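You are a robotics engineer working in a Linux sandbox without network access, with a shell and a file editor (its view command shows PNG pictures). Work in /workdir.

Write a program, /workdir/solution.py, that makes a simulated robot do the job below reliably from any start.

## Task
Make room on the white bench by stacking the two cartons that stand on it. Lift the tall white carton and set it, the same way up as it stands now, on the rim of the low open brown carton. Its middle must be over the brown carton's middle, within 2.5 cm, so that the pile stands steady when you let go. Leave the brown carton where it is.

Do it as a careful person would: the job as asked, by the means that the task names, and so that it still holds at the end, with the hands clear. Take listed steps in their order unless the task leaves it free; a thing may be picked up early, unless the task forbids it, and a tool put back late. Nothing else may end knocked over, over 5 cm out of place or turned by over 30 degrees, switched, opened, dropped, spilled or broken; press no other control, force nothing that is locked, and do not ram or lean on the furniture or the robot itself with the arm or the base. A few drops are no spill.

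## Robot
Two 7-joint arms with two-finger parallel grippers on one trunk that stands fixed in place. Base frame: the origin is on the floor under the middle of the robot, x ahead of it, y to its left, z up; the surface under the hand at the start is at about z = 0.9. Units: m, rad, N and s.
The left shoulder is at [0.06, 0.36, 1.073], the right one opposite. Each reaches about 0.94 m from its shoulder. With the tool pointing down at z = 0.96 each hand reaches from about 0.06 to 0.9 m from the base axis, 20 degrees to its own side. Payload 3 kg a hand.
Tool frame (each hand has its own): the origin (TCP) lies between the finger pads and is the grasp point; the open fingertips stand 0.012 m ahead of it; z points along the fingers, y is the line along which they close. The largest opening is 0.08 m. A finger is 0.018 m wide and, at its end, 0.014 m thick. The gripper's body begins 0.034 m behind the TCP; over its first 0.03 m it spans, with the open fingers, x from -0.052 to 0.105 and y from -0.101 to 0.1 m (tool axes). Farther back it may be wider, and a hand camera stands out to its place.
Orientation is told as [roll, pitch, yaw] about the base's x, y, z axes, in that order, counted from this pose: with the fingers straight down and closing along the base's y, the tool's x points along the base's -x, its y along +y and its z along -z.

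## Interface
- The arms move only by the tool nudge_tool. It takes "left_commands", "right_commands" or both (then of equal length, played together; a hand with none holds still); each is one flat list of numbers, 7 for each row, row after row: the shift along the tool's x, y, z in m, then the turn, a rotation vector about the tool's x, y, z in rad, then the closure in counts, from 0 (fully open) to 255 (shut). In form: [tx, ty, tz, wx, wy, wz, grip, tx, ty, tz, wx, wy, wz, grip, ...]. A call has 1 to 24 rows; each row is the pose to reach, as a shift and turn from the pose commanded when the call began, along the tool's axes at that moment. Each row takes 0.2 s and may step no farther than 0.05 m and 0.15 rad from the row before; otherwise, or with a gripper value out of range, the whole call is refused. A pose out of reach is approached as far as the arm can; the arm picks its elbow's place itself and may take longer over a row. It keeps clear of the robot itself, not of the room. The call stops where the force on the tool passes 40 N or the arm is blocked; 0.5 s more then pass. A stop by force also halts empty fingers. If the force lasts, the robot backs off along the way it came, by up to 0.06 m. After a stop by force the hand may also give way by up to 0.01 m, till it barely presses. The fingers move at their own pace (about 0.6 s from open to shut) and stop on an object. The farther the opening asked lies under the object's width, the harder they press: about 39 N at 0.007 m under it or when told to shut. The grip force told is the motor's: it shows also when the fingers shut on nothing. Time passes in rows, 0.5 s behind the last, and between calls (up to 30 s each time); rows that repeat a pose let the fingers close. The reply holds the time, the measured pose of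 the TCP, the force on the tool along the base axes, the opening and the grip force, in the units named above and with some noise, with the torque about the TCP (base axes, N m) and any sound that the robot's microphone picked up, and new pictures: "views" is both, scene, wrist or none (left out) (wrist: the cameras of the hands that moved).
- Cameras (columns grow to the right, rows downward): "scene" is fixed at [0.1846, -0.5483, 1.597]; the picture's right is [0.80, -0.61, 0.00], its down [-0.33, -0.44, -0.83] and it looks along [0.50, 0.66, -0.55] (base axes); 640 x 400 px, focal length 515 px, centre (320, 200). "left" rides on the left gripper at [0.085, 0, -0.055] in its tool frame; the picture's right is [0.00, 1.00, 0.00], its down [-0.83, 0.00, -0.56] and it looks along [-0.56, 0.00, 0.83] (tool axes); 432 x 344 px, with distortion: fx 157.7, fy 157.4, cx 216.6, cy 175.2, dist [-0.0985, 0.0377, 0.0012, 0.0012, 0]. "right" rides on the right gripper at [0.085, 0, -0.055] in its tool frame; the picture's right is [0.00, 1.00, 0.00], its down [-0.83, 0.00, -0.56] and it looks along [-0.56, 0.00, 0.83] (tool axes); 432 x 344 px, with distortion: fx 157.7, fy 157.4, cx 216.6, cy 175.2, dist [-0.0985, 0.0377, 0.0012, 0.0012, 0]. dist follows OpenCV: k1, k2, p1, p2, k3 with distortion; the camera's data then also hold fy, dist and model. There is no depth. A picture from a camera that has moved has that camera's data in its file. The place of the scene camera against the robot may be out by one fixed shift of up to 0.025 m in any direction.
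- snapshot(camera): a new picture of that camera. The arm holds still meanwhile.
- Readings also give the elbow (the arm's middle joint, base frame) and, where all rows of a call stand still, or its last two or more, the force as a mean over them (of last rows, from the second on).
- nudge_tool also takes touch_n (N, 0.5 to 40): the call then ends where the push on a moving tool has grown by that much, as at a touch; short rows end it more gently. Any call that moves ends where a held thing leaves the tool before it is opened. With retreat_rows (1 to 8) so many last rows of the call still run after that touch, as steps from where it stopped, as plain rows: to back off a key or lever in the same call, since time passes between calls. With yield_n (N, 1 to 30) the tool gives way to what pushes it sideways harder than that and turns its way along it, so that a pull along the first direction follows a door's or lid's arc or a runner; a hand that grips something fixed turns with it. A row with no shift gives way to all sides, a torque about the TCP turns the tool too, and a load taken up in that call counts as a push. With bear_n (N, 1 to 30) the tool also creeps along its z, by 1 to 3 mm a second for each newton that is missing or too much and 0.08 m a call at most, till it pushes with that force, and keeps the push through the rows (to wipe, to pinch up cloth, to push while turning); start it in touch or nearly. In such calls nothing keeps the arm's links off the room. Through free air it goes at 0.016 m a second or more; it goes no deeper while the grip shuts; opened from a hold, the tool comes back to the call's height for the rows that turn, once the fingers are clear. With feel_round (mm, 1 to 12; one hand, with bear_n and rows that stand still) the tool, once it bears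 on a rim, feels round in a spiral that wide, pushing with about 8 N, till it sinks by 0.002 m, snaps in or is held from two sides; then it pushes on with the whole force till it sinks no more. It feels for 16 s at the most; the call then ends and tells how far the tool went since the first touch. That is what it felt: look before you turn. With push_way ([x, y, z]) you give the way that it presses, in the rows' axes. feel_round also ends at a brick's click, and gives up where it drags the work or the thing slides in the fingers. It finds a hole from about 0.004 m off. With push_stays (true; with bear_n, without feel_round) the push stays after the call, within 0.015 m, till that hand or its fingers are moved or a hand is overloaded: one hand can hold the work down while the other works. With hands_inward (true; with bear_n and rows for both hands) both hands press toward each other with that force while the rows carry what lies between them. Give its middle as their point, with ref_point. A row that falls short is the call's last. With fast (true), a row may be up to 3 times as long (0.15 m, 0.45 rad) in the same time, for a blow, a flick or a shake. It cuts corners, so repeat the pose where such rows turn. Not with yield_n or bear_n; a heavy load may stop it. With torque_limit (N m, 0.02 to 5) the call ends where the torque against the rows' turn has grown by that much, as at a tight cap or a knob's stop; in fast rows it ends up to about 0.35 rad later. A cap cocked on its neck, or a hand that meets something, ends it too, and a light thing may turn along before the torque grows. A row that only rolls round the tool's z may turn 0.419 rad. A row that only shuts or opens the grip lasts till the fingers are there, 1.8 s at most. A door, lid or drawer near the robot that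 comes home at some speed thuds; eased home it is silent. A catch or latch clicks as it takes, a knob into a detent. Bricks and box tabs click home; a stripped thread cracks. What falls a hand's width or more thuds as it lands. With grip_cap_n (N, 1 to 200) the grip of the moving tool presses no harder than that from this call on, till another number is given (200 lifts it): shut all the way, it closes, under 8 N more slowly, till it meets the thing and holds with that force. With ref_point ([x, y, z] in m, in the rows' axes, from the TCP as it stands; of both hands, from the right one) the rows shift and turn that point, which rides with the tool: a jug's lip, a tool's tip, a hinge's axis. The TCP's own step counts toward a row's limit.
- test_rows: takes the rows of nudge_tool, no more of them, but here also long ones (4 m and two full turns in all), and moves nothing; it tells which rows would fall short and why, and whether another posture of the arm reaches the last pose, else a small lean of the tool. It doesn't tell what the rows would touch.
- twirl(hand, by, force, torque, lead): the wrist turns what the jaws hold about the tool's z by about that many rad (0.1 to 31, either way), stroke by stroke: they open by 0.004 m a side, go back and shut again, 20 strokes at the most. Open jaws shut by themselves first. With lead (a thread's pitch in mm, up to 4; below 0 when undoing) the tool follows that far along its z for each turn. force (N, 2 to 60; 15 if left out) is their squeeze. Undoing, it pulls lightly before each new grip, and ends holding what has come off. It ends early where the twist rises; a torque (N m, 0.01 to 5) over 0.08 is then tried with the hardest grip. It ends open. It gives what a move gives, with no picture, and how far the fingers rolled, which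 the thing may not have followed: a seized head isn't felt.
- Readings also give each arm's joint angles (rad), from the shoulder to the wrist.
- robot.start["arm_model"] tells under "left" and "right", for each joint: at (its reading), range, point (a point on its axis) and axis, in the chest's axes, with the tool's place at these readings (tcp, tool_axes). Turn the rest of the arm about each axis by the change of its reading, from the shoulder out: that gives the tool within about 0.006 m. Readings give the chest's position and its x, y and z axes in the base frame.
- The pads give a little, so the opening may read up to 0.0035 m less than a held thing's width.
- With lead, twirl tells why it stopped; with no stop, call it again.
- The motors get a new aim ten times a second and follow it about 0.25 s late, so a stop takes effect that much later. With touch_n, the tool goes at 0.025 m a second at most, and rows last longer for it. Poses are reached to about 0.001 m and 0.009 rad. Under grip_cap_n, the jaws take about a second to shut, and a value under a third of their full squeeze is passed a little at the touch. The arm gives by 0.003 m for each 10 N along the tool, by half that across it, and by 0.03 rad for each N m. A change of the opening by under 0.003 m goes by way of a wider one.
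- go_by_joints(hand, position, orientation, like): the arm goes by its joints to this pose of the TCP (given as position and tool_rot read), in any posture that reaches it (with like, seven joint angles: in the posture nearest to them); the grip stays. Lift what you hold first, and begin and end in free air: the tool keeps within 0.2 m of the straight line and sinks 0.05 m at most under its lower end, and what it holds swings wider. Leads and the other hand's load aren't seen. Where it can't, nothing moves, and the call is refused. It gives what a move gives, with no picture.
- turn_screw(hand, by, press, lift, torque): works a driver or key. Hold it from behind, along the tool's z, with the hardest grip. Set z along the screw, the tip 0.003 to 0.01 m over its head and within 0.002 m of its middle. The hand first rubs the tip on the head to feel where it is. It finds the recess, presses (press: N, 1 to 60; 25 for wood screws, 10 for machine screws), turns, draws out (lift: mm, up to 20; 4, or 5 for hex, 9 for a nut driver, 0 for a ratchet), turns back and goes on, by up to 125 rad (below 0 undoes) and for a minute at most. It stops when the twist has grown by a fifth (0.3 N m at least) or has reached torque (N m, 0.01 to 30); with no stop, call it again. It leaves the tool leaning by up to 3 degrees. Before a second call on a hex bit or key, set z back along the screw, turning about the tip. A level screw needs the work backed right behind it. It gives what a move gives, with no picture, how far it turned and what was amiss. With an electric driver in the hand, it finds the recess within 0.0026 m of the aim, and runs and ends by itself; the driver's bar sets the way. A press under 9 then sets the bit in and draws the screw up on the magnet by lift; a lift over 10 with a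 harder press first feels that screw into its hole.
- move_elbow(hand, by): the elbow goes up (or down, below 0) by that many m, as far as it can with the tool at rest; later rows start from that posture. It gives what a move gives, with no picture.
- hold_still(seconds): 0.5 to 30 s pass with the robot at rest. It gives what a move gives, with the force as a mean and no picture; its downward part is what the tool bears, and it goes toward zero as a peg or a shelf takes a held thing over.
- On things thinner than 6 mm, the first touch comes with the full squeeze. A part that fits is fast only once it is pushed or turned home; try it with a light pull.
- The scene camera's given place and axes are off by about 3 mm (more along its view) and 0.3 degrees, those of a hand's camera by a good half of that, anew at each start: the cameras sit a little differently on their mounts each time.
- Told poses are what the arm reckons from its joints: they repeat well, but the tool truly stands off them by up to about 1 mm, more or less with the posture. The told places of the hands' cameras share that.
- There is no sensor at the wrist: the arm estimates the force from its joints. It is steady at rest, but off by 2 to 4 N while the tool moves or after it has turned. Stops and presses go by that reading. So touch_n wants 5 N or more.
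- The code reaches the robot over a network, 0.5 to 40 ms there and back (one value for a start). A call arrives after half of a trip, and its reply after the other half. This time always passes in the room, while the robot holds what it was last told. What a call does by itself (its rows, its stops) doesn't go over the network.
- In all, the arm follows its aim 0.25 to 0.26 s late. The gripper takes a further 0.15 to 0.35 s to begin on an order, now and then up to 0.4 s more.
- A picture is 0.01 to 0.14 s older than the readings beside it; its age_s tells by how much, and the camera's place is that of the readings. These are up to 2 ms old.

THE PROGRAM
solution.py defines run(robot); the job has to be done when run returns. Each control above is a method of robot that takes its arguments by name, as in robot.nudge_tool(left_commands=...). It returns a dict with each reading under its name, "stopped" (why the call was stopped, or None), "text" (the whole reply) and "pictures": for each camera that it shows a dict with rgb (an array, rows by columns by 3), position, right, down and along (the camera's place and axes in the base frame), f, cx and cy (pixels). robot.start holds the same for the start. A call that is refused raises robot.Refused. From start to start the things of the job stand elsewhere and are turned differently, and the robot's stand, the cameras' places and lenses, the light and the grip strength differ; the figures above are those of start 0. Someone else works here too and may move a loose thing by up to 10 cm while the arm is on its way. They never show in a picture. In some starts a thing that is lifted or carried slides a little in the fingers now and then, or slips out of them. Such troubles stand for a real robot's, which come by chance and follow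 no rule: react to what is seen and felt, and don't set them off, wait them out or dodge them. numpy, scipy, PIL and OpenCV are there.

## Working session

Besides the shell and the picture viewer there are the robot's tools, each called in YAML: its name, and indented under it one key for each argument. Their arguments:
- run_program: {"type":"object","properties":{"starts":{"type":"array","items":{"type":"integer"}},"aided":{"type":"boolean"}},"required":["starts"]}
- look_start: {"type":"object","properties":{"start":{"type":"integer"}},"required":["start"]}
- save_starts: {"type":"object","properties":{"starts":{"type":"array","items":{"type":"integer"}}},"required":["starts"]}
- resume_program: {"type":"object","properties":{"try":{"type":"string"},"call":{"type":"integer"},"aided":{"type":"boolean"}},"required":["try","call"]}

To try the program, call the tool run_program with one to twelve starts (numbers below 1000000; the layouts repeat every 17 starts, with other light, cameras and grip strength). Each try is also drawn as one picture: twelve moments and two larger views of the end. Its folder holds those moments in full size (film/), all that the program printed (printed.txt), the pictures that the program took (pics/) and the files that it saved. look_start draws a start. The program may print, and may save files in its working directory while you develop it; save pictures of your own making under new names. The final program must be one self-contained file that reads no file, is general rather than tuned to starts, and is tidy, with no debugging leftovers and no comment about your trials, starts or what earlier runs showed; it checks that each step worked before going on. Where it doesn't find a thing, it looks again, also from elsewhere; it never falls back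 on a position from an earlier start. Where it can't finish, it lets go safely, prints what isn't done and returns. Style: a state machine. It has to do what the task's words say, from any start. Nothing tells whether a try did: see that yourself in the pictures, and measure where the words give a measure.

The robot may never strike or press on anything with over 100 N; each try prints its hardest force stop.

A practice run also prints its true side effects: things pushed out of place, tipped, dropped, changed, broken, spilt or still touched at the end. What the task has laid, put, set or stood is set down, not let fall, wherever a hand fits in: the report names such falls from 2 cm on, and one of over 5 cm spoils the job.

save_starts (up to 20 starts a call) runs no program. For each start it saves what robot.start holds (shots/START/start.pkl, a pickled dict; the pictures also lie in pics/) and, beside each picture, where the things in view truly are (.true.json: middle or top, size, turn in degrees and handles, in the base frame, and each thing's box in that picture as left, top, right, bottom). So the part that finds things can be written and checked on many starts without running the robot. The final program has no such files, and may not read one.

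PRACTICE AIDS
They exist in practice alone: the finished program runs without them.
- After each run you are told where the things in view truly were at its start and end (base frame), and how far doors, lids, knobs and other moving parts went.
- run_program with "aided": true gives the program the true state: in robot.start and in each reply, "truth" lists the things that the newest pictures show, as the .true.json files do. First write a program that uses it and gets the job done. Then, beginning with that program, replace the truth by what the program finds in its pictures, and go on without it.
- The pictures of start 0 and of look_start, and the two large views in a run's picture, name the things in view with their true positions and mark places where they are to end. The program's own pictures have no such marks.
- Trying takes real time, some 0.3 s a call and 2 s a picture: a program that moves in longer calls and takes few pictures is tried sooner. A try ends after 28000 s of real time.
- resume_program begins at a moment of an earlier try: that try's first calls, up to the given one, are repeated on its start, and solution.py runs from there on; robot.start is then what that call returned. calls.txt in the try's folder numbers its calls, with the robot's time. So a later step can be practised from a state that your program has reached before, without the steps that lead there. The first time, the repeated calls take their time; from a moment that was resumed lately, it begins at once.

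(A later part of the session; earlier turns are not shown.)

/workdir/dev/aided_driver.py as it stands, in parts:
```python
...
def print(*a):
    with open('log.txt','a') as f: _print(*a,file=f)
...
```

View /workdir/pics/m1.png

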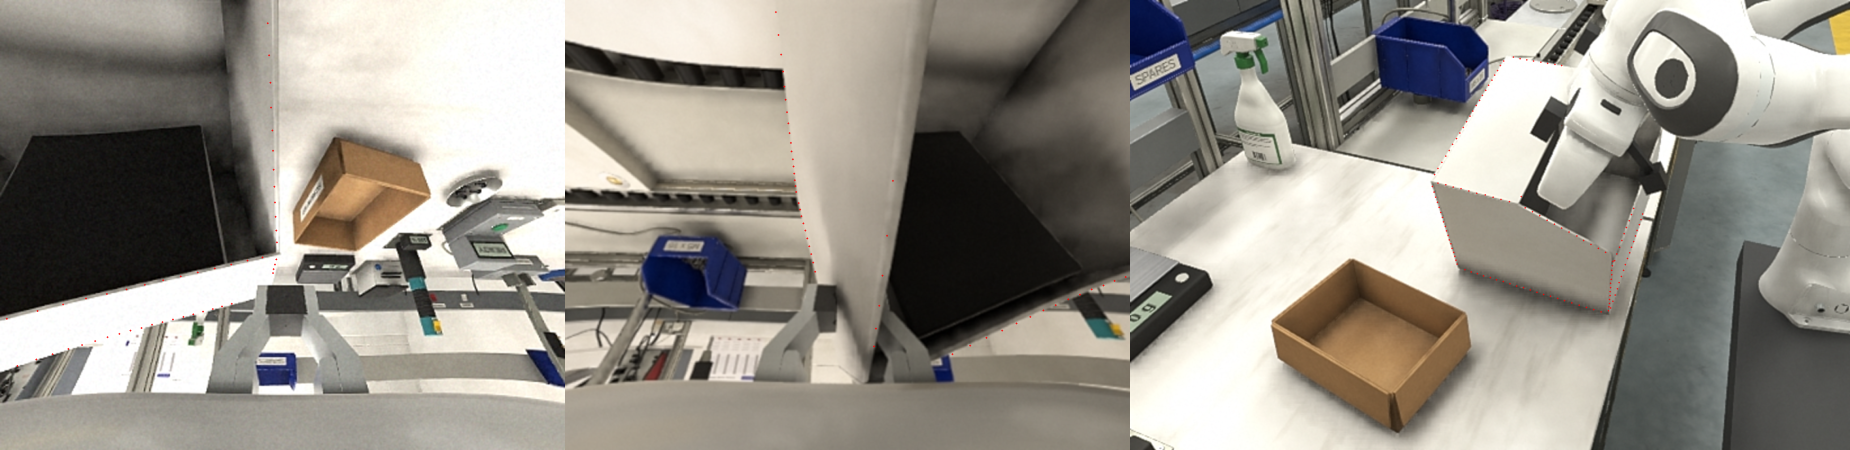

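```bash
cd /workdir; python3 -c "
import pickle
rec=pickle.load(open('runs/009_start8/rec.pkl','rb'))
for n,nm,k,r in rec:
    if n in (48,52): print(r['text'][:900]); print(r.keys())
rec=pickle.load(open('runs/009_start1/rec.pkl','rb'))
for n,nm,k,r in rec:
    if n in (23,): print(r['text'][:1200]); print(r.keys())
"
```

```text
clock: 30.2
left_position: [0.6349, 0.2665, 1.0809]
left_tool_rot: [-0.016, 0.004, -0.004]
left_wrist_force: [-1.4, 2.8, 0.2]
left_moment: [0.03, 0.06, -0.05]
left_grip_width: 0.003
left_gripper_force: 27.7
left_joint angles: [0.031, 0.098, 0.131, 1.92, 0.003, 1.126, 0.155]
left_elbow: [0.1721, 0.346, 1.3799]
right_position: [0.6356, 0.0064, 1.1682]
right_tool_rot: [0.007, -0.541, 1.552]
right_wrist_force: [0.3, -5.7, 1.0]
right_moment: [0.09, 0.07, -0.01]
right_grip_width: 0.0
right_gripper_force: 17.1
right_joint angles: [0.492, 0.237, -0.04, 1.613, 0.555, 1.1, -1.309]
right_elbow: [0.1971, -0.29, 1.361]
left joints allow a turn about the tool's z of: [3.84, -1.92]
right joints allow a turn about the tool's z of: [3.316, -2.269]
chest position: [-0.0001, -0.0003, 1.0728]
chest axes: [[1.0, 0.0, 0.0001], [0.0, 1.0, 0.0001], [-0.0001, -0.0001, 1.0]]
stopped in row 5 (left hand): the forc
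dict_keys(['stopped', 'text', 'clock', 'left_position', 'left_tool_rot', 'left_wrist_force', 'left_moment', 'left_grip_width', 'left_gripper_force', 'left_joint angles', 'left_elbow', 'right_position', 'right_tool_rot', 'right_wrist_force', 'right_moment', 'right_grip_width', 'right_gripper_force', 'right_joint angles', 'right_elbow', "left joints allow a turn about the tool's z of", "right joints allow a turn about the tool's z of", 'chest position', 'chest axes', 'stopped in row 5 (left hand)'])
clock: 31.9
left_position: [0.6348, 0.2657, 1.0809]
left_tool_rot: [-0.007, 0.0, -0.005]
left_wrist_force: [-0.4, -0.2, -0.6]
left_moment: [0.28, -0.07, -0.01]
left_grip_width: 0.003
left_gripper_force: 28.6
left_joint angles: [0.033, 0.098, 0.131, 1.922, -0.005, 1.122, 0.161]
left_elbow: [0.1721, 0.345, 1.38]
right_position: [0.6352, -0.014, 1.1694]
right_tool_rot: [0.007, -0.543, 1.552]
right_wrist_force: [0.7, -0.3, 2.0]
right_moment: [0.02, 0.14, -0.14]
right_grip_width: 0.0
right_gripper_force: 17.4
right_joint angles: [0.471, 0.208, -0.049, 1.649, 0.564, 1.11, -1.34]
right_elbow: [0.192, -0.297, 1.3651]
right joints allow a turn about the tool's z of: [3.491, -2.269]
chest position: [-0.0001, -0.0002, 1.0728]
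chest axes: [[1.0, 0.0, 0.0001], [0.0, 1.0, 0.0], [-0.0001, 0.0, 1.0]]
dict_keys(['stopped', 'text', 'clock', 'left_position', 'left_tool_rot', 'left_wrist_force', 'left_moment', 'left_grip_width', 'left_gripper_force', 'left_joint angles', 'left_elbow', 'right_position', 'right_tool_rot', 'right_wrist_force', 'right_moment', 'right_grip_width', 'right_gripper_force', 'right_joint angles', 'right_elbow', "right joints allow a turn about the tool's z of", 'chest position', 'chest axes'])
clock: 17.5
left_position: [0.4598, 0.0421, 1.1579]
left_tool_rot: [0.003, -0.435, 0.07]
left_wrist_force: [-1.8, 0.3, -0.9]
left_moment: [-0.07, -0.01, -0.24]
left_grip_width: 0.0
left_gripper_force: 16.9
left_joint angles: [0.094, -0.391, 0.599, 2.295, -0.108, 0.859, 0.82]
left_elbow: [-0.0009, 0.319, 1.3908]
right_position: [0.4787, -0.2183, 1.1564]
right_tool_rot: [-0.012, -0.429, 0.079]
right_wrist_force: [0.8, -2.4, -6.4]
right_moment: [-0.41, 0.26, -0.07]
right_grip_width: 0.0091
right_gripper_force: 20.9
right_joint angles: [0.209, -0.597, 0.136, 2.557, -0.061, 0.766, 0.297]
right_elbow: [-0.0499, -0.372, 1.38]
left joints allow a turn about the tool's z of: [4.712, -2.094]
right joints allow a turn about the tool's z of: [2.618, -4.712]
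chest position: [0.0002, -0.0002, 1.0729]
chest axes: [[1.0, 0.0, -0.0002], [0.0, 1.0, 0.0], [0.0002, 0.0, 1.0]]
dict_keys(['stopped', 'text', 'clock', 'left_position', 'left_tool_rot', 'left_wrist_force', 'left_moment', 'left_grip_width', 'left_gripper_force', 'left_joint angles', 'left_elbow', 'right_position', 'right_tool_rot', 'right_wrist_force', 'right_moment', 'right_grip_width', 'right_gripper_force', 'right_joint angles', 'right_elbow', "left joints allow a turn about the tool's z of", "right joints allow a turn about the tool's z of", 'chest position', 'chest axes'])
```

```bash
cd /workdir; ls; cat build.sh; cat src/00_head.py src/10_sight.py
```

```text
build.sh
dev
pics
runs
shots
solution.py
src
start0
#!/bin/bash
cd /workdir
if [ "$1" = final ]; then cat src/*.py > solution.py; else cat src/*.py dev/harness.py "$@" > solution.py; fi
python3 -c "import ast;ast.parse(open('/workdir/solution.py').read())" && wc -l solution.py
"""Stack the tall white carton on the rim of the low brown one, with two hands.

The cartons are found by fitting their edges to the pictures of all three
cameras.  The white carton is too heavy for a pinch on one wall, so both hands
lift it: either each pinches a side wall, or one pinches the front wall while
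the other braces the back wall.  A state machine runs the job and checks every
step by sight and by feel.
"""
import itertools
from dataclasses import dataclass

import cv2
import numpy as np
from scipy import ndimage
from scipy.spatial.transform import Rotation

HANDS = ("left", "right")
UP = np.array([0.0, 0.0, 1.0])
TOOL_DOWN = np.diag([-1.0, 1.0, -1.0])
BENCH_Z = 0.9

# The white carton.  Its frame: origin under its middle, +y toward the low front.
HALF_W, HALF_D, HEIGHT = 0.1325, 0.125, 0.218
SIDE_FRONT_H, FRONT_H, WALL = 0.158, 0.13, 0.003
SLOPE = np.arctan2(HEIGHT - SIDE_FRONT_H, HALF_D)
FOAM_Y = -0.025                 # the face of the black block under its roof
# The brown carton.
LOW_HALF_L, LOW_HALF_W, RIM_H = 0.1, 0.075, 0.08


# ------------------------------------------------------------------ geometry

def unit(v):
    return v / np.linalg.norm(v, axis=-1, keepdims=True)


def turn(axis, angle):
    return Rotation.from_rotvec(np.asarray(axis, float) * angle).as_matrix()


def pose(position, axes=np.eye(3)):
    """A 4 x 4 pose."""
    out = np.eye(4)
    out[:3, :3], out[:3, 3] = axes, position
    return out


def standing(x, y, z, yaw):
    return pose([x, y, z], turn(UP, yaw))


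def shifted(frame, shift):
    return pose(frame[:3, 3] + shift, frame[:3, :3])


def transform(frame, points):
    return np.asarray(points) @ frame[:3, :3].T + frame[:3, 3]


def yaw_of(frame):
    return np.arctan2(frame[1, 0] - frame[0, 1], frame[0, 0] + frame[1, 1])


def tilt_of(frame):
    return np.arccos(np.clip(frame[2, 2], -1, 1))


def wrap(angle):
    return (angle + np.pi) % (2 * np.pi) - np.pi


def difference(a, b):
    """Distance and angle between two poses."""
    return (np.linalg.norm(a[:3, 3] - b[:3, 3]),
            Rotation.from_matrix(a[:3, :3].T @ b[:3, :3]).magnitude())


def between(a, b, share):
    step = Rotation.from_matrix(b[:3, :3] @ a[:3, :3].T).as_rotvec()
    return pose(a[:3, 3] + share * (b[:3, 3] - a[:3, 3]), turn(step, share) @ a[:3, :3])


def rectangle(half_x, half_y, z=0.0):
    return np.array([[-half_x, -half_y, z], [half_x, -half_y, z],
                     [half_x, half_y, z], [-half_x, half_y, z]])


def gap(a, b):
    """Seen from above, the gap between two convex outlines; below 0 where they overlap."""
    a, b = a[:, :2], b[:, :2]
    sides = np.vstack([np.roll(p, 1, 0) - p for p in (a, b)])
    normals = sides[:, ::-1] * [1, -1] / np.linalg.norm(sides, axis=1, keepdims=True)
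    pa, pb = a @ normals.T, b @ normals.T
    return max((pa.min(0) - pb.max(0)).max(), (pb.min(0) - pa.max(0)).max())


FOOT = rectangle(HALF_W, HALF_D)
RIM = rectangle(LOW_HALF_L, LOW_HALF_W, RIM_H)


# --------------------------------------------------------------------- sight

def prism(outline, axis, low, high):
    """The planes of a convex solid: a counter-clockwise outline, drawn out along an axis."""
    outline = np.array(outline, float)
    normals = unit((np.roll(outline, -1, 0) - outline)[:, ::-1] * [1, -1])
    walls = np.c_[np.insert(normals, axis, 0, 1), -(normals * outline).sum(1)]
    return np.vstack([walls, np.r_[np.eye(3)[axis], -high], np.r_[-np.eye(3)[axis], low]])


def box(xs, ys, zs):
    return prism([(xs[0], ys[0]), (xs[1], ys[0]), (xs[1], ys[1]), (xs[0], ys[1])], 2, *zs)


def placed(solids, frame):
    return [planes @ np.linalg.inv(frame) for planes in solids]


def hidden(eye, points, solids):
    """Which points lie behind one of the solids."""
    behind = np.zeros(len(points), bool)
    for planes in solids:
        near, far = planes @ np.r_[eye, 1], points @ planes[:, :3].T + planes[:, 3]
        crossing = near / (near - far + 1e-12)
        enters = np.where((near > 0) & (far <= 0), crossing, 0).max(1)
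        leaves = np.where((near <= 0) & (far > 0), crossing, 1).min(1)
        behind |= (enters < leaves) & ~((near > 0) & (far > 0)).any(1)
    return behind


class Shape:
    """A carton's edges as points with directions, its solids, its coloured patches and its level top."""

    def __init__(self, colour, edges, solids, patches, top, top_middle):
        self.colour, self.solids, self.patches = colour, solids, patches
        self.top, self.top_middle = top, np.array(top_middle)
        points, directions = [], []
        for a, b in np.array(edges, float):
            count = max(2, round(np.linalg.norm(b - a) / 0.012))
            points += [a + (b - a) * (i + 1) / (count + 1) for i in range(count)]
            directions += [unit(b - a)] * count
        self.points, self.directions = np.array(points), np.array(directions)


def loop(corners):
    return list(zip(corners, [*corners[1:], corners[0]]))


def lattice(*ranges):
    return np.array(list(itertools.product(*ranges)), float)


def white_shape():
    x, y, inset = HALF_W - 0.0005, HALF_D - 0.0005, 0.001
    side = [(-y, 0), (y, 0), (y, SIDE_FRONT_H), (0, HEIGHT), (-y, HEIGHT)]
    edges = [edge for s in (-x, x) for edge in loop([(s, *corner) for corner in side])]
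    edges += [((-x, *at), (x, *at)) for at in (side[0], side[1], (y, FRONT_H), side[3], side[4])]
    x, y, top = x - inset, y - inset, HEIGHT - inset
    wall = [(-y, inset), (y, inset), (y, SIDE_FRONT_H - inset), (0, top), (-y, top)]
    solids = [prism(wall, 0, -x, -x + inset), prism(wall, 0, x - inset, x),
              box((-x, x), (-y, FOAM_Y - inset), (inset, top)), box((-x, x), (-y, -inset), (top - inset, top)),
              box((-x, x), (-y, y), (inset, 2 * inset)),
              box((-x, x), (y - inset, y), (inset, FRONT_H - inset))]
    across, heights = np.linspace(-0.11, 0.11, 9), np.linspace(0.03, 0.11, 4)
    patches = {"white": np.vstack([lattice(across, np.linspace(-0.11, -0.015, 5), [HEIGHT]),
                                   lattice(across, [-HALF_D, HALF_D], heights),
                                   lattice([-HALF_W, HALF_W], across * 0.9, heights)]),
               "black": lattice(across * 0.35, [FOAM_Y], np.linspace(0.04, 0.18, 6))}
    return Shape("white", edges, solids, patches, (HALF_W, HALF_D / 2), (0, -HALF_D / 2, HEIGHT))


def brown_shape():
    foot = rectangle(LOW_HALF_L + 0.004, LOW_HALF_W + 0.001, 0.002)      # its flaps hang down outside
    rim = rectangle(LOW_HALF_L, LOW_HALF_W, RIM_H - 0.001)
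    x, y, inset = LOW_HALF_L - 0.001, LOW_HALF_W - 0.001, 0.002
    heights = (inset, RIM_H - inset)
    solids = [box((-x, x), (-y, y), (inset, 2 * inset)),
              box((-x, inset - x), (-y, y), heights), box((x - inset, x), (-y, y), heights),
              box((-x, x), (-y, inset - y), heights), box((-x, x), (y - inset, y), heights)]
    steps = np.linspace(-0.85, 0.85, 7)
    patches = {"brown": np.vstack([lattice(steps * x, steps * y, [0.01]),
                                   lattice(steps * x, [-LOW_HALF_W, LOW_HALF_W], [0.015, 0.065]),
                                   lattice([-LOW_HALF_L, LOW_HALF_L], steps * y, [0.015, 0.04, 0.065])])}
    return Shape("brown", loop(foot) + loop(rim) + list(zip(foot, rim)), solids, patches,
                 (LOW_HALF_L, LOW_HALF_W), (0, 0, RIM_H))


WHITE, BROWN = white_shape(), brown_shape()
FAINT_EDGE = 1.0          # grey levels a pixel


def sample(image, pixels):
    flat = pixels.reshape(-1, pixels.shape[-2], 2).astype(np.float32)
    return cv2.remap(image, flat, None, cv2.INTER_LINEAR).reshape(pixels.shape[:-1] + image.shape[2:])


def gradient(grey):
    return np.dstack([cv2.Sobel(grey, cv2.CV_32F, *order, scale=1 / 8) for order in ((1, 0), (0, 1))])


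class View:
    """One picture with its camera, and the parts of the robot that may be in the way."""

    def __init__(self, picture, blockers):
        self.picture, self.blockers = picture, blockers
        self.eye = np.array(picture["position"], float)
        self.axes = np.array([picture[k] for k in ("right", "down", "along")], float)
        rgb = cv2.GaussianBlur(np.asarray(picture["rgb"], np.float32), (0, 0), 0.8)
        self.grey = rgb.mean(2)
        light = np.median(rgb[self.grey >= np.percentile(self.grey, 70)], 0)
        red, green, blue = np.moveaxis(np.log((rgb + 8) / (light + 8)), 2, 0)
        self.channels = {"white": self.grey, "brown": 100 * (np.exp(red) - np.exp(blue))}
        self.gradients = {name: gradient(channel) for name, channel in self.channels.items()}
        plain = np.linalg.norm(self.gradients["white"], axis=2) < 8
        colours = {"brown": (red - blue > 0.35) & (red - green > 0.12) & (green - blue > 0.1),
                   "white": (abs(red - blue) < 0.3) & (green > -1.0) & plain, "black": green < -1.0,
                   "green": (green - red > 0.2) & (green - blue > -0.2) & (green > -1.8)}
        self.colours = {name: mask.astype(np.float32) for name, mask in colours.items()}

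    def project(self, points):
        """Pixels of points, and which of them are in the picture."""
        p = self.picture
        x, y, depth = np.moveaxis((points - self.eye) @ self.axes.T, -1, 0)
        x, y = x / np.maximum(depth, 1e-3), y / np.maximum(depth, 1e-3)
        k1, k2, p1, p2, k3 = p.get("dist", np.zeros(5))
        r2 = x * x + y * y
        gain = 1 + r2 * (k1 + r2 * (k2 + r2 * k3))
        u = p["cx"] + p["f"] * (x * gain + 2 * p1 * x * y + p2 * (r2 + 2 * x * x))
        v = p["cy"] + p.get("fy", p["f"]) * (y * gain + p1 * (r2 + 2 * y * y) + 2 * p2 * x * y)
        rows, columns = self.grey.shape
        inside = (depth > 0.03) & (r2 < 4) & (u > 2) & (u < columns - 3) & (v > 2) & (v < rows - 3)
        return np.stack([u, v], -1), inside

    def sees(self, points, solids=()):
        seen = self.project(points)[1]
        seen[seen] = ~hidden(self.eye, points[seen], [*solids, *self.blockers])
        return seen

    def edges_across(self, colour, points, directions, reach):
        """Look for edges across the model's edges, up to reach metres away.

        Returns the offsets in pixels, how clear an edge is at each, and how each
        point's offset grows as the point moves.
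        """
        pixels = self.project(points)[0]
        slopes = (self.project(points[:, None] + 1e-4 * np.eye(3))[0] - pixels[:, None]) / 1e-4
        along = unit(np.einsum("nk,nkj->nj", directions, slopes))
        across = along[:, ::-1] * [1, -1]
        growth = np.einsum("nkj,nj->nk", slopes, across)
        half = np.ceil(np.clip(reach * np.percentile(np.linalg.norm(growth, axis=1), 80), 3, 40))
        offsets = np.arange(-half, half + 0.1, 0.5)
        line = pixels[:, None] + offsets[:, None] * across[:, None]
        slope = np.mean([sample(self.gradients[colour], line + k * along[:, None]) for k in (-2, 0, 2)], 0)
        steep, astray = (np.einsum("nmj,nj->nm", slope, way) for way in (across, along))
        beside = ndimage.convolve1d(steep, np.r_[0.5, np.zeros(11), 0.5], mode="nearest")
        sharp = np.clip((steep - beside) * np.sign(steep), 0, abs(steep))
        sharp *= abs(steep) == ndimage.maximum_filter1d(abs(steep), 5)
        return offsets, sharp ** 2 / (sharp ** 2 + 16 * astray ** 2 + FAINT_EDGE ** 2), growth


def matches(colour, points, directions, view, spread):
    """For each edge point: its offset to the picture's edge, how sure that is, and its growth."""
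    offsets, clearness, growth = view.edges_across(colour, points, directions, 2.5 * spread)
    width = np.hypot(spread * np.linalg.norm(growth, axis=1), 0.8)
    weights = clearness * np.exp(-0.5 * (offsets / width[:, None]) ** 2)
    offset = (weights ** 2 * offsets).sum(1) / ((weights ** 2).sum(1) + 1e-9)
    return offset, weights.max(1), growth, width


def shares(pixels):
    """Points that crowd together in a picture share one vote."""
    return 1 / np.exp(-((pixels[:, None] - pixels) ** 2).sum(2) / 9).sum(1)


@dataclass
class Sighting:
    frame: np.ndarray
    edges: float            # the share of its edges in view that the pictures show
    colours: float          # the same for its coloured patches
    votes: float            # how much of its edges is in view
    doubt: np.ndarray       # standard errors: shift along x, y, z, then turn about them

    @property
    def merit(self):
        return (self.edges - 0.25) * np.sqrt(self.votes) * self.colours ** 2


def colour_match(shape, frame, views, solids):
    """The share of its patches in view that have their colour, for the worst of its colours."""
    worst = 1.0
    for colour, points in shape.patches.items():
        points, found, votes = transform(frame, points), 5.0, 5.0
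        for view in views:
            pixels = view.project(points[view.sees(points, solids)])[0]
            if len(pixels):
                share = shares(pixels)
                found += share @ sample(cv2.dilate(view.colours[colour], np.ones((5, 5))), pixels)
                votes += share.sum()
        worst = min(worst, found / votes)
    return worst


LEVEL = np.array([0.03, 0.03, 1e-5, 1e-5, 1e-5, 0.2])
FREE = np.array([0.03, 0.03, 0.03, 0.2, 0.2, 0.2])


def fit(shape, frame, views, others=(), freedom=LEVEL, spread=0.007):
    """Move a shape from a first guess until its edges lie on those of the pictures."""
    moved = np.zeros(6)
    for spread in np.geomspace(spread, 0.002, 6):
        points, directions = transform(frame, shape.points), shape.directions @ frame[:3, :3].T
        middle, solids = points.mean(0), [*placed(shape.solids, frame), *others]
        information, pull, found, votes = np.diag(freedom ** -2.0), -moved / freedom ** 2, 0.0, 1e-6
        for view in views:
            seen = view.sees(points, solids)
            if seen.sum() > 3:
                offset, sure, growth, width = matches(shape.colour, points[seen], directions[seen], view, spread)
                share = shares(view.project(points[seen])[0])
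                rows = np.c_[growth, np.cross(points[seen] - middle, growth)]
                weighted = rows.T * share * sure / width ** 2
                information, pull = information + weighted @ rows, pull + weighted @ offset
                found, votes = found + share @ sure, votes + share.sum()
        step = np.linalg.solve(information, pull)
        moved += step
        frame = pose(middle + step[:3], turn(step[3:], 1)) @ pose(-middle) @ frame
    return Sighting(frame, found / votes, colour_match(shape, frame, views, solids), votes,
                    np.sqrt(np.diag(np.linalg.inv(information))))


CELL = 0.004
GRID = np.stack(np.meshgrid(np.arange(0.2, 1.05, CELL), np.arange(-0.55, 0.55, CELL), indexing="ij"), -1)


def guesses(shape, foot_z, views, others, count):
    """Likely poses of an upright shape: places where its top's outline and colour show."""
    height = foot_z + shape.top_middle[2]
    points = np.dstack([GRID, np.full(GRID.shape[:2], height)])
    maps, seen_by = np.zeros((3, *GRID.shape[:2]), np.float32), 0
    for view in views:
        pixels = view.project(points)[0]
        seen = view.sees(points[::2, ::2].reshape(-1, 3), others).reshape(points[::2, ::2].shape[:2])
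        seen = cv2.erode(cv2.resize(seen.astype(np.uint8), GRID.shape[1::-1]), np.ones((3, 3)))
        dy, dx = np.moveaxis(gradient(sample(view.channels[shape.colour], pixels)), 2, 0)
        strength = dx * dx + dy * dy + (3 * FAINT_EDGE) ** 2
        maps += seen * np.array([(dx * dx - dy * dy) / strength, 2 * dx * dy / strength,
                                 sample(view.colours[shape.colour], pixels) - 1])
    span = int(np.hypot(*shape.top) / CELL) + 3
    around = np.stack(np.meshgrid(*[np.arange(-span, span + 1) * CELL] * 2, indexing="ij"), -1)
    yaws, scores = np.radians(np.arange(0, 180, 4)), []
    for yaw in yaws:
        beyond = abs(around @ turn(UP, yaw)[:2, :2]) - shape.top
        border = np.exp(-0.5 * (beyond.max(2) / CELL) ** 2)
        border *= np.sign(beyond[..., 0] - beyond[..., 1]) / border.sum()
        inner = beyond.max(2) < -3 * CELL
        kernels = (border * np.cos(2 * yaw), border * np.sin(2 * yaw), inner / inner.sum())
        scores.append(sum(cv2.filter2D(m, -1, k, borderType=cv2.BORDER_CONSTANT) for m, k in zip(maps, kernels)))
    scores = np.array(scores)
    peaks = np.argwhere(scores == ndimage.maximum_filter(scores, (5, 9, 9), mode="wrap"))
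    best = peaks[np.argsort(-scores[tuple(peaks.T)])[:count]]
    return [standing(*GRID[i, j], height, yaws[k] + half_turn) @ pose(-shape.top_middle)
            for k, i, j in best for half_turn in ((0, np.pi) if shape.top_middle[1] else (0,))]


def rough_scores(shape, frames, view, slack):
    """For many poses at once: how much of the shape lies within slack of a like-turned edge."""
    slopes, bins = view.gradients[shape.colour], 8
    steep = (slopes ** 2).sum(2)
    crests = cv2.Canny(*(np.int16(16 * slopes[..., k]) for k in range(2)), 16, 16, L2gradient=True) > 0
    facing = np.arctan2(slopes[..., 1], slopes[..., 0])
    radius = view.picture["f"] * slack / np.linalg.norm(transform(frames[0], shape.points).mean(0) - view.eye)
    maps = np.array([cv2.GaussianBlur(cv2.dilate(
        np.float32(crests * steep / (steep + 6) * (np.cos(2 * (facing - np.pi * b / bins)) > 0.8)),
        np.ones((2 * int(radius) + 1,) * 2)), (0, 0), radius / 2) for b in range(bins)])
    maps -= maps.mean(0)
    points, directions = (np.einsum("nij,kj->nki", frames[:, :3, :3], v[::4]) for v in (shape.points, shape.directions))
    points += frames[:, None, :3, 3]
    pixels, inside = view.project(points)
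    du, dv = np.moveaxis(view.project(points + 0.002 * directions)[0] - pixels, -1, 0)
    turned = np.rint(np.arctan2(du, -dv) * bins / np.pi).astype(int) % bins
    columns, rows = np.moveaxis(np.where(inside[..., None], np.rint(pixels), 0).astype(int), -1, 0)
    return (maps[turned, rows, columns] * inside).sum(1)


def scattered(frames, pivot, shifts, turns, count):
    """Poses strewn around the given ones: turned about a point of theirs, and shifted."""
    random = np.random.default_rng(count)
    out = np.array(frames)[random.integers(len(frames), size=count)]
    anchor = out[:, :3, :3] @ pivot + out[:, :3, 3] + random.uniform(-1, 1, (count, 3)) * shifts
    out[:, :3, :3] = Rotation.from_rotvec(random.uniform(-1, 1, (count, 3)) * turns).as_matrix() @ out[:, :3, :3]
    out[:, :3, 3] = anchor - out[:, :3, :3] @ pivot
    return out


def hunt(shape, around, pivot, shifts, turns, views):
    """Likely poses of a shape that has been shifted and turned by up to these amounts."""
    frames = [around]
    for scale, slack, keep in ((1.0, 0.014, 60), (0.25, 0.008, 40), (0.1, 0.004, 400)):
        frames = scattered(frames, pivot, scale * np.array(shifts), scale * np.array(turns), 12000)
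        frames = frames[np.argsort(-sum(rough_scores(shape, frames, view, slack) for view in views))[:keep]]
    distinct = []
    for frame in frames:
        if len(distinct) < 6 and all(np.abs(transform(frame, RIM) - transform(other, RIM)).max() > 0.012
                                     for other in distinct):
            distinct.append(frame)
    return distinct


SHIFTS = lattice(*[np.arange(-0.03, 0.031, 0.002)] * 3)
SHIFTS = SHIFTS[np.linalg.norm(SHIFTS, axis=1) < 0.031]


def shift_evidence(view, things):
    """How well a picture's edges agree with things of known pose, for each shift of its camera."""
    solids = [solid for shape, frame in things for solid in placed(shape.solids, frame)]
    evidence = np.zeros(len(SHIFTS))
    for shape, frame in things:
        points, directions = transform(frame, shape.points), shape.directions @ frame[:3, :3].T
        seen = view.sees(points, solids)
        if seen.sum() > 3:
            offsets, clearness, growth = view.edges_across(shape.colour, points[seen], directions[seen], 0.035)
            clearness = ndimage.gaussian_filter1d(ndimage.maximum_filter1d(clearness, 5), 2)
            for row, rate, share in zip(clearness, growth, shares(view.project(points[seen])[0])):
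                evidence += share * np.interp(-SHIFTS @ rate, offsets, row)
    return evidence


ROOM = lattice(np.arange(0.35, 1.2, 0.01), np.arange(-0.5, 0.6, 0.01), np.arange(1.0, 1.22, 0.01))


def find_posts(views):
    """The tall things on the bench show by their green tops.  Returns upright posts: x, y, top."""
    points = ROOM
    for view in views:
        pixels, inside = view.project(points)
        green = cv2.dilate(view.colours["green"], np.ones((3, 3)))
        points = points[inside][green[tuple(np.rint(pixels[inside]).astype(int).T[::-1])] > 0]
    tops = {(x, y): z for x, y, z in points}
    return np.array([(*place, z) for place, z in tops.items()]).reshape(-1, 3)
```

```bash
cd /workdir; cat src/20_plan.py src/30_arms.py src/35_eyes.py
```

```text
# ------------------------------------------------------------------ planning

FLANGE_BACK, WRIST_OFFSET = 0.207, 0.088     # from the TCP back to the wrist's centre
UPPER_ARM, FOREARM = 0.3266, 0.3928
MAX_STRETCH = 0.708
TWIST_RANGE = {"left": (-3.45, 1.9), "right": (-1.9, 3.45)}
CARRY_GAP = 0.045                            # between the carton's foot and the rim


@dataclass
class Grip:
    """One hand's poses in the white carton's frame."""
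    hover: np.ndarray       # clear of the carton
    ready: np.ndarray       # in place, not yet touching
    hold: np.ndarray
    pinches: bool           # False: it braces a wall with shut fingers
    cost: float


def pinch(edge, axes, depth, cost):
    hold = pose(edge + depth * axes[:, 2], axes)
    return Grip(shifted(hold, -(depth + 0.035) * axes[:, 2]), hold, hold, True, cost)


def side_pinches(side):
    """Pinches on a side wall's sloping edge, next to the roof, where the weight hangs."""
    grips = []
    for lean, depth, cost in ((25, 0.029, 0.0), (12, 0.029, 0.5), (0, 0.029, 1.2), (33, 0.025, 0.8)):
        axes = turn([-1, 0, 0], np.radians(lean))
        edge = np.array([side * (HALF_W - WALL / 2), 0, HEIGHT]) + 0.02 * axes[:, 1]
        grips.append(pinch(edge, axes @ turn(UP, np.pi / 2) @ TOOL_DOWN, depth, cost + 0.5))
        if lean <= 25:
            grips.append(pinch(edge, axes @ turn(UP, -np.pi / 2) @ TOOL_DOWN, depth, cost))
    return grips


def front_pinches():
    edge = np.array([0, HALF_D - WALL / 2, FRONT_H])
    return [pinch(edge, turn(UP, heading) @ turn([0, 1, 0], np.radians(lean)) @ TOOL_DOWN, depth, cost)
            for heading in (0, np.pi) for lean, depth, cost in ((0, 0.029, 0.0), (12, 0.023, 1.0))]


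def back_braces():
    """Fingertips high on the back wall: sagging about the front pinch wedges the carton."""
    grips = []
    for (lean, roll, height, cost), heading in itertools.product(
            ((33, 0, 0.172, 0.0), (45, 25, 0.165, 0.7), (45, -25, 0.165, 0.7)), (1, -1)):
        axes = (turn([0, 1, 0], np.radians(roll)) @ turn([1, 0, 0], np.radians(lean))
                @ turn(UP, heading * np.pi / 2) @ TOOL_DOWN)
        tip = axes @ [np.sign(axes[1, 0]) * 0.009, 0, 0.012]
        hold = pose(np.array([0, -HALF_D, height]) - tip, axes)
        grips.append(Grip(shifted(hold, [0, -0.035, 0.06]), shifted(hold, [0, -0.015, 0]), hold, False,
                          cost + (0.3 if heading < 0 else 0)))
    return grips


# Each way to hold: its cost, then the choices of the left hand and of the right.
WAYS_TO_HOLD = [(0.0, side_pinches(1), side_pinches(-1)), (0.0, side_pinches(-1), side_pinches(1)),
                (2.0, front_pinches(), back_braces()), (2.0, back_braces(), front_pinches())]


def lean_and_heading(axes):
    """A tool's orientation as a turn about the vertical, followed by a lean."""
    z, x = axes[..., 2], axes[..., 0]
    level = x - (x[..., 2] / (z[..., 2] - 1))[..., None] * (z - UP)
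    lean = np.cross(-UP, z)
    sine = np.linalg.norm(lean, axis=-1, keepdims=True)
    return lean * np.arctan2(sine, -z[..., 2:]) / (sine + 1e-12), np.arctan2(-level[..., 1], -level[..., 0])


class Reach:
    """What the arms can do, from their lengths; poses may come in arrays."""

    def __init__(self, start):
        chest = np.array(start["chest position"])
        self.shoulder = {h: chest + start["arm_model"][h]["point"][0] for h in HANDS}

    def wrist(self, hand, tool):
        z = tool[..., :3, 2]
        arm = tool[..., :3, 3] - FLANGE_BACK * z - self.shoulder[hand]
        across = arm - z * (arm * z).sum(-1, keepdims=True)
        return self.shoulder[hand] + arm - WRIST_OFFSET * unit(across)

    def stretch(self, hand, tool):
        return np.linalg.norm(self.wrist(hand, tool) - self.shoulder[hand], axis=-1)

    def bearing(self, hand, tool):
        arm = tool[..., :3, 3] - FLANGE_BACK * tool[..., :3, 2] - self.shoulder[hand]
        return np.arctan2(arm[..., 1], arm[..., 0])

    def twist(self, hand, tool):
        """About how far the last joint is turned."""
        middle = np.mean(TWIST_RANGE[hand])
        return middle + wrap(lean_and_heading(tool[..., :3, :3])[1] - self.bearing(hand, tool) - middle)

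    def strain(self, hand, tools):
        """A cost for passing through these poses in turn (last axis); infinite if out of reach."""
        stretch, twist = self.stretch(hand, tools), np.unwrap(self.twist(hand, tools))
        spare = np.minimum(twist.min(-1) - TWIST_RANGE[hand][0], TWIST_RANGE[hand][1] - twist.max(-1))
        cost = (np.maximum(0, stretch.max(-1) - 0.65) / 0.03) ** 2 + 2 * np.maximum(0, 0.4 - spare)
        return np.where((stretch.max(-1) < MAX_STRETCH) & (stretch.min(-1) > 0.25) & (spare > 0), cost, np.inf)

    def balls(self, hand, tool):
        """The forearm and hand as balls, with the elbow up: centres and radii."""
        wrist, shoulder = self.wrist(hand, tool), self.shoulder[hand]
        span = np.linalg.norm(wrist - shoulder, axis=-1, keepdims=True)
        along = (wrist - shoulder) / span
        foot = (span ** 2 + UPPER_ARM ** 2 - FOREARM ** 2) / (2 * span)
        rise = np.sqrt(np.maximum(0, UPPER_ARM ** 2 - foot ** 2))
        elbow = shoulder + foot * along + rise * unit(UP - along * along[..., 2:])
        arm = np.stack([elbow + s * (wrist - elbow) for s in np.linspace(0, 1, 6)], -2)
        hand_points = np.einsum("...ij,kj->...ki", tool[..., :3, :3], HAND_BALLS[:, :3]) + tool[..., None, :3, 3]
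        return np.concatenate([arm, hand_points], -2), np.r_[[0.07] * 6, HAND_BALLS[:, 3]]

    def arms_gap(self, tools):
        (a, ra), (b, rb) = (self.balls(h, tools[h]) for h in HANDS)
        return (np.linalg.norm(a[..., None, :] - b[..., None, :, :], axis=-1) - ra[:, None] - rb).min()

    def free_path(self, hand, a, b, steps):
        """Poses from a to b, turning the way that the last joint allows."""
        leans = [lean_and_heading(t[:3, :3])[0] for t in (a, b)]
        headings = [self.twist(hand, t) + self.bearing(hand, t) for t in (a, b)]
        return [pose(a[:3, 3] + s * (b[:3, 3] - a[:3, 3]),
                     turn(leans[0] + s * (leans[1] - leans[0]), 1)
                     @ turn(UP, headings[0] + s * (headings[1] - headings[0])) @ TOOL_DOWN)
                for s in np.arange(1, steps + 1) / steps]


HAND_BALLS = np.array([[0, 0, -0.24, 0.06], [0, 0, -0.18, 0.055], [0, 0, -0.12, 0.055],
                       [0, -0.065, -0.07, 0.038], [0, 0.065, -0.07, 0.038], [0, 0, -0.07, 0.045],
                       [0.085, 0, -0.058, 0.024], [0, -0.047, -0.008, 0.02], [0, 0.047, -0.008, 0.02]])


def distance_from_carton(carton, points):
    """About how far points lie outside the white carton's hull."""
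    x, y, z = np.moveaxis(transform(np.linalg.inv(carton), points), -1, 0)
    return np.max([abs(x) - HALF_W, abs(y) - HALF_D, z - HEIGHT,
                   (z - HEIGHT) * np.cos(SLOPE) + y * np.sin(SLOPE)], 0)


def subdivided(poses, steps):
    return [poses[0]] + [between(a, b, s) for a, b in zip(poses, poses[1:])
                         for s in np.arange(1, steps + 1) / steps]


def distance_from_posts(posts, centres, radii):
    """The least room between the balls (last two axes) and the posts."""
    if not len(posts):
        return np.full(centres.shape[:-3], np.inf)
    apart = centres[..., None, :] - posts
    apart[..., 2] = np.maximum(apart[..., 2], 0)
    return (np.linalg.norm(apart, axis=-1).min(-1) - radii).min((-1, -2))


def crowding(room, least, ample):
    """A cost for having little room; infinite if there is too little."""
    return np.where(room > least, (2 * np.maximum(0, ample - room) / (ample - least)) ** 2, np.inf)


def lowest(carton):
    return transform(carton, FOOT)[:, 2].min()


@dataclass
class Route:
    """How the carton travels: it is drawn toward the robot while low, and turns while high."""
    turn: float
    draw: float
    cost: float

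    def poses(self, white, goal):
        """Where it stands, just off its support, at the top of the lift, over the goal, and there."""
        x, y, z = white[:3, 3]
        yaw, high = yaw_of(white), goal[2] + CARRY_GAP
        return [white, shifted(white, [0, 0, 0.02]), standing(x - self.draw, y, max(high, z + 0.02), yaw),
                standing(goal[0], goal[1], high, yaw + self.turn), standing(*goal, yaw + self.turn)]


ROUTES = [Route(np.radians(t), d, abs(t) / 45 + 12 * d) for t in range(-75, 76, 15) for d in (0, 0.05, 0.1)]


@dataclass
class Plan:
    grips: dict
    route: Route

    def tools(self, carton, which="hold"):
        return {h: carton @ getattr(g, which) for h, g in self.grips.items()}


def ranked_plans(reach, white, brown, posts):
    """Grips and routes that the arms should manage, the most comfortable first."""
    rim, routes, paths = transform(brown, RIM), [], []
    for route in ROUTES:
        poses = route.poses(white, rim.mean(0))
        gaps = [gap(transform(p, FOOT), rim) for p in subdivided(poses[:3], 3)]
        if route.draw == 0 or min(gaps) > max(0, min(0.03, gaps[0] - 0.001)):
            routes.append(route)
            paths.append(subdivided(poses, 2))
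    paths = np.array(paths)
    route_costs = [route.cost + crowding(min(distance_from_carton(p, posts).min(initial=1) for p in path), -0.02, 0.03)
                   for route, path in zip(routes, paths)]
    found = []
    for base_cost, *choices in WAYS_TO_HOLD:
        tools, costs = {}, {}
        for hand, grips in zip(HANDS, choices):
            tools[hand] = np.array([np.concatenate([paths[:, :1] @ g.hover, paths @ g.hold, paths[:, -1:] @ g.hover], 1)
                                    for g in grips])
            costs[hand] = np.array([g.cost + reach.strain(hand, t)
                                    + crowding(distance_from_posts(posts, *reach.balls(hand, t)), 0.0, 0.04)
                                    for g, t in zip(grips, tools[hand])])
        for k, route in enumerate(routes):
            for pair in itertools.product(*(np.argsort(costs[h][:, k])[:4] for h in HANDS)):
                cost = base_cost + route_costs[k] + sum(costs[h][i, k] for h, i in zip(HANDS, pair))
                if np.isfinite(cost):
                    cost += crowding(reach.arms_gap({h: tools[h][i, k] for h, i in zip(HANDS, pair)}), 0.02, 0.09)
                    found.append((cost, Plan({h: grips[i] for h, grips, i in zip(HANDS, choices, pair)}, route)))
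    return [plan for cost, plan in sorted(found, key=lambda item: item[0]) if np.isfinite(cost)]


def gate(reach, hand, outside, white, grip):
    """A pose above the grip's hover, which a hand reaches from outside without brushing the carton."""
    hover, top = white @ grip.hover, transform(white, WHITE.points)[:, 2].max()
    for rise in (0.1, 0.07, 0.04, 0.0):
        above = shifted(hover, max(0.0, top + rise - hover[2, 3]) * UP)
        centres, radii = reach.balls(hand, np.array(reach.free_path(hand, outside, above, 12)))
        if reach.stretch(hand, above) < MAX_STRETCH and (distance_from_carton(white, centres) - radii).min() > -0.005:
            return above
    return None

# -------------------------------------------------------------------- motion

OPEN, SHUT = 0, 255
ROWS_PER_CALL = 20


class Arms:
    """Moves both hands together and keeps track of the poses they were told."""

    def __init__(self, robot):
        self.robot, self.reading = robot, robot.start
        self.reach = Reach(robot.start)
        self.closure = {h: OPEN for h in HANDS}
        self.told = {h: self.measured(h) for h in HANDS}

    def measured(self, hand):
        axes = Rotation.from_euler("xyz", self.reading[hand + "_tool_rot"]).as_matrix() @ TOOL_DOWN
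        return pose(self.reading[hand + "_position"], axes)

    def width(self, hand):
        return self.reading[hand + "_grip_width"]

    def force(self, hand):
        return np.array(self.reading.get(hand + "_mean force", self.reading[hand + "_wrist_force"]))

    def rows(self, paths):
        commands = {}
        for hand, path in paths.items():
            rows, last = [], np.zeros(3)
            for tool in path:
                step = np.linalg.inv(self.told[hand]) @ tool
                spin = Rotation.from_matrix(step[:3, :3]).as_rotvec()
                if np.linalg.norm(spin - last) > np.pi:
                    spin -= 2 * np.pi * unit(spin)
                rows += [*step[:3, 3], *spin, self.closure[hand]]
                last = spin
            commands[hand + "_commands"] = [float(v) for v in rows]
        return commands

    def can_follow(self, paths):
        reply = self.robot.test_rows(**self.rows(paths))
        return not any("short" in key for key in reply)

    def follow(self, paths, **options):
        """Play the poses, one a row.  Returns why that ended early, or None."""
        for first in range(0, len(next(iter(paths.values()))), ROWS_PER_CALL):
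            part = {h: path[first:first + ROWS_PER_CALL] for h, path in paths.items()}
            self.reading = self.robot.nudge_tool(**self.rows(part), **options)
            trouble = self.reading["stopped"]
            for hand, path in part.items():
                distance, angle = difference(self.measured(hand), path[-1])
                if not trouble and (distance > 0.012 or angle > 0.08):
                    trouble = f"the {hand} hand fell short"
            self.told.update({h: self.measured(h) if trouble else path[-1] for h, path in part.items()})
            if trouble:
                return trouble
        return None

    def go(self, targets, stride=0.04, **options):
        """Move hands in straight lines."""
        fine = {h: [self.told[h]] + self.reach.free_path(h, self.told[h], t, 8) for h, t in targets.items()}
        steps = row_count(fine, stride)
        return self.follow({h: self.reach.free_path(h, self.told[h], t, steps) for h, t in targets.items()},
                           **options)

    def carry(self, hands, start, end, stride, **options):
        """Move hands as one body with a frame that goes from start to end."""
        grips = {h: np.linalg.inv(start) @ self.told[h] for h in hands}
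        steps = row_count({h: [f @ g for f in subdivided([start, end], 8)] for h, g in grips.items()}, stride)
        frames = subdivided([start, end], steps)[1:]
        return self.follow({h: [f @ g for f in frames] for h, g in grips.items()}, **options)

    def set_fingers(self, closures):
        self.closure.update(closures)
        return self.follow({h: [self.told[h]] * 2 for h in closures})

    def rest(self, seconds=0.5):
        self.reading = self.robot.hold_still(seconds=seconds)


def row_count(paths, stride):
    """How many rows these evenly divided paths need."""
    need = 1.0
    for path in paths.values():
        distance, angle = np.max([difference(a, b) for a, b in zip(path, path[1:])], 0) * (len(path) - 1)
        need = max(need, distance / stride, angle / min(0.13, 4 * stride))
    return int(np.ceil(need))


def hand_solids(width):
    """The gripper's body and fingers, in the tool's frame."""
    inner = width / 2 - 0.003
    fingers = [[(inner, -0.035), (inner + 0.032, -0.035), (inner + 0.018, 0.014), (inner, 0.014)],
               [(-inner - 0.032, -0.035), (-inner, -0.035), (-inner, 0.014), (-inner - 0.018, 0.014)]]
    return [box((-0.04, 0.031), (-0.105, 0.105), (-0.11, -0.035))] + [prism(f, 0, -0.012, 0.012) for f in fingers]


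def limb(a, b, radius=0.07):
    axes = Rotation.align_vectors([b - a], [UP])[0].as_matrix()
    return placed([box((-radius, radius), (-radius, radius), (-radius, np.linalg.norm(b - a) + radius))],
                  pose(a, axes))


def robot_solids(reach, tools, widths, elbows, camera):
    """The parts of the robot that can hide things from a camera."""
    solids = []
    for hand, tool in tools.items():
        solids += placed(hand_solids(widths[hand]), tool)
        if hand != camera:
            wrist, flange = reach.wrist(hand, tool), transform(tool, [0, 0, -FLANGE_BACK])
            solids += placed([box((0.03, 0.11), (-0.025, 0.025), (-0.1, -0.035)),
                              box((-0.055, 0.055), (-0.055, 0.055), (-0.2, -0.1))], tool)
            solids += limb(flange, wrist, 0.06) + limb(wrist, elbows[hand]) + limb(elbows[hand], reach.shoulder[hand])
    return solids


class Eyes:
    """Takes the pictures, and learns how far the scene camera stands from its given place."""

    def __init__(self, robot, arms):
        self.robot, self.arms = robot, arms
        self.evidence = np.zeros(len(SHIFTS))
        self.views = {}

    def look(self):
        arms = self.arms
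        state = ({h: arms.measured(h) for h in HANDS}, {h: arms.width(h) for h in HANDS},
                 {h: np.array(arms.reading[h + "_elbow"]) for h in HANDS})
        self.views = {camera: View(self.robot.snapshot(camera=camera)["pictures"][camera],
                                   robot_solids(arms.reach, *state, camera)) for camera in (*HANDS, "scene")}
        self.scene_place = self.views["scene"].eye.copy()

    def trusted(self):
        """The last views; that of the scene camera only once its place is known."""
        if self.evidence.max() < 50:
            return [self.views[h] for h in HANDS]
        self.views["scene"].eye = self.scene_place + SHIFTS[self.evidence.argmax()]
        return list(self.views.values())

    def calibrate(self, white, brown):
        if self.evidence.max() < 80:
            self.views["scene"].eye = self.scene_place
            self.evidence += shift_evidence(self.views["scene"], [(WHITE, white), (BROWN, brown)])

    def follow(self, shape, expected, others, freedom=LEVEL, spread=0.007):
        return fit(shape, expected, self.trusted(), others, freedom, spread)

    def search(self, shape, heights, others):
        """The best sighting of an upright shape anywhere, with its foot at one of these heights."""
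        frames = [frame for z in heights for frame in guesses(shape, z, self.trusted(), others, 5)]
        return max((self.follow(shape, frame, others) for frame in frames), key=lambda seen: seen.merit)
```

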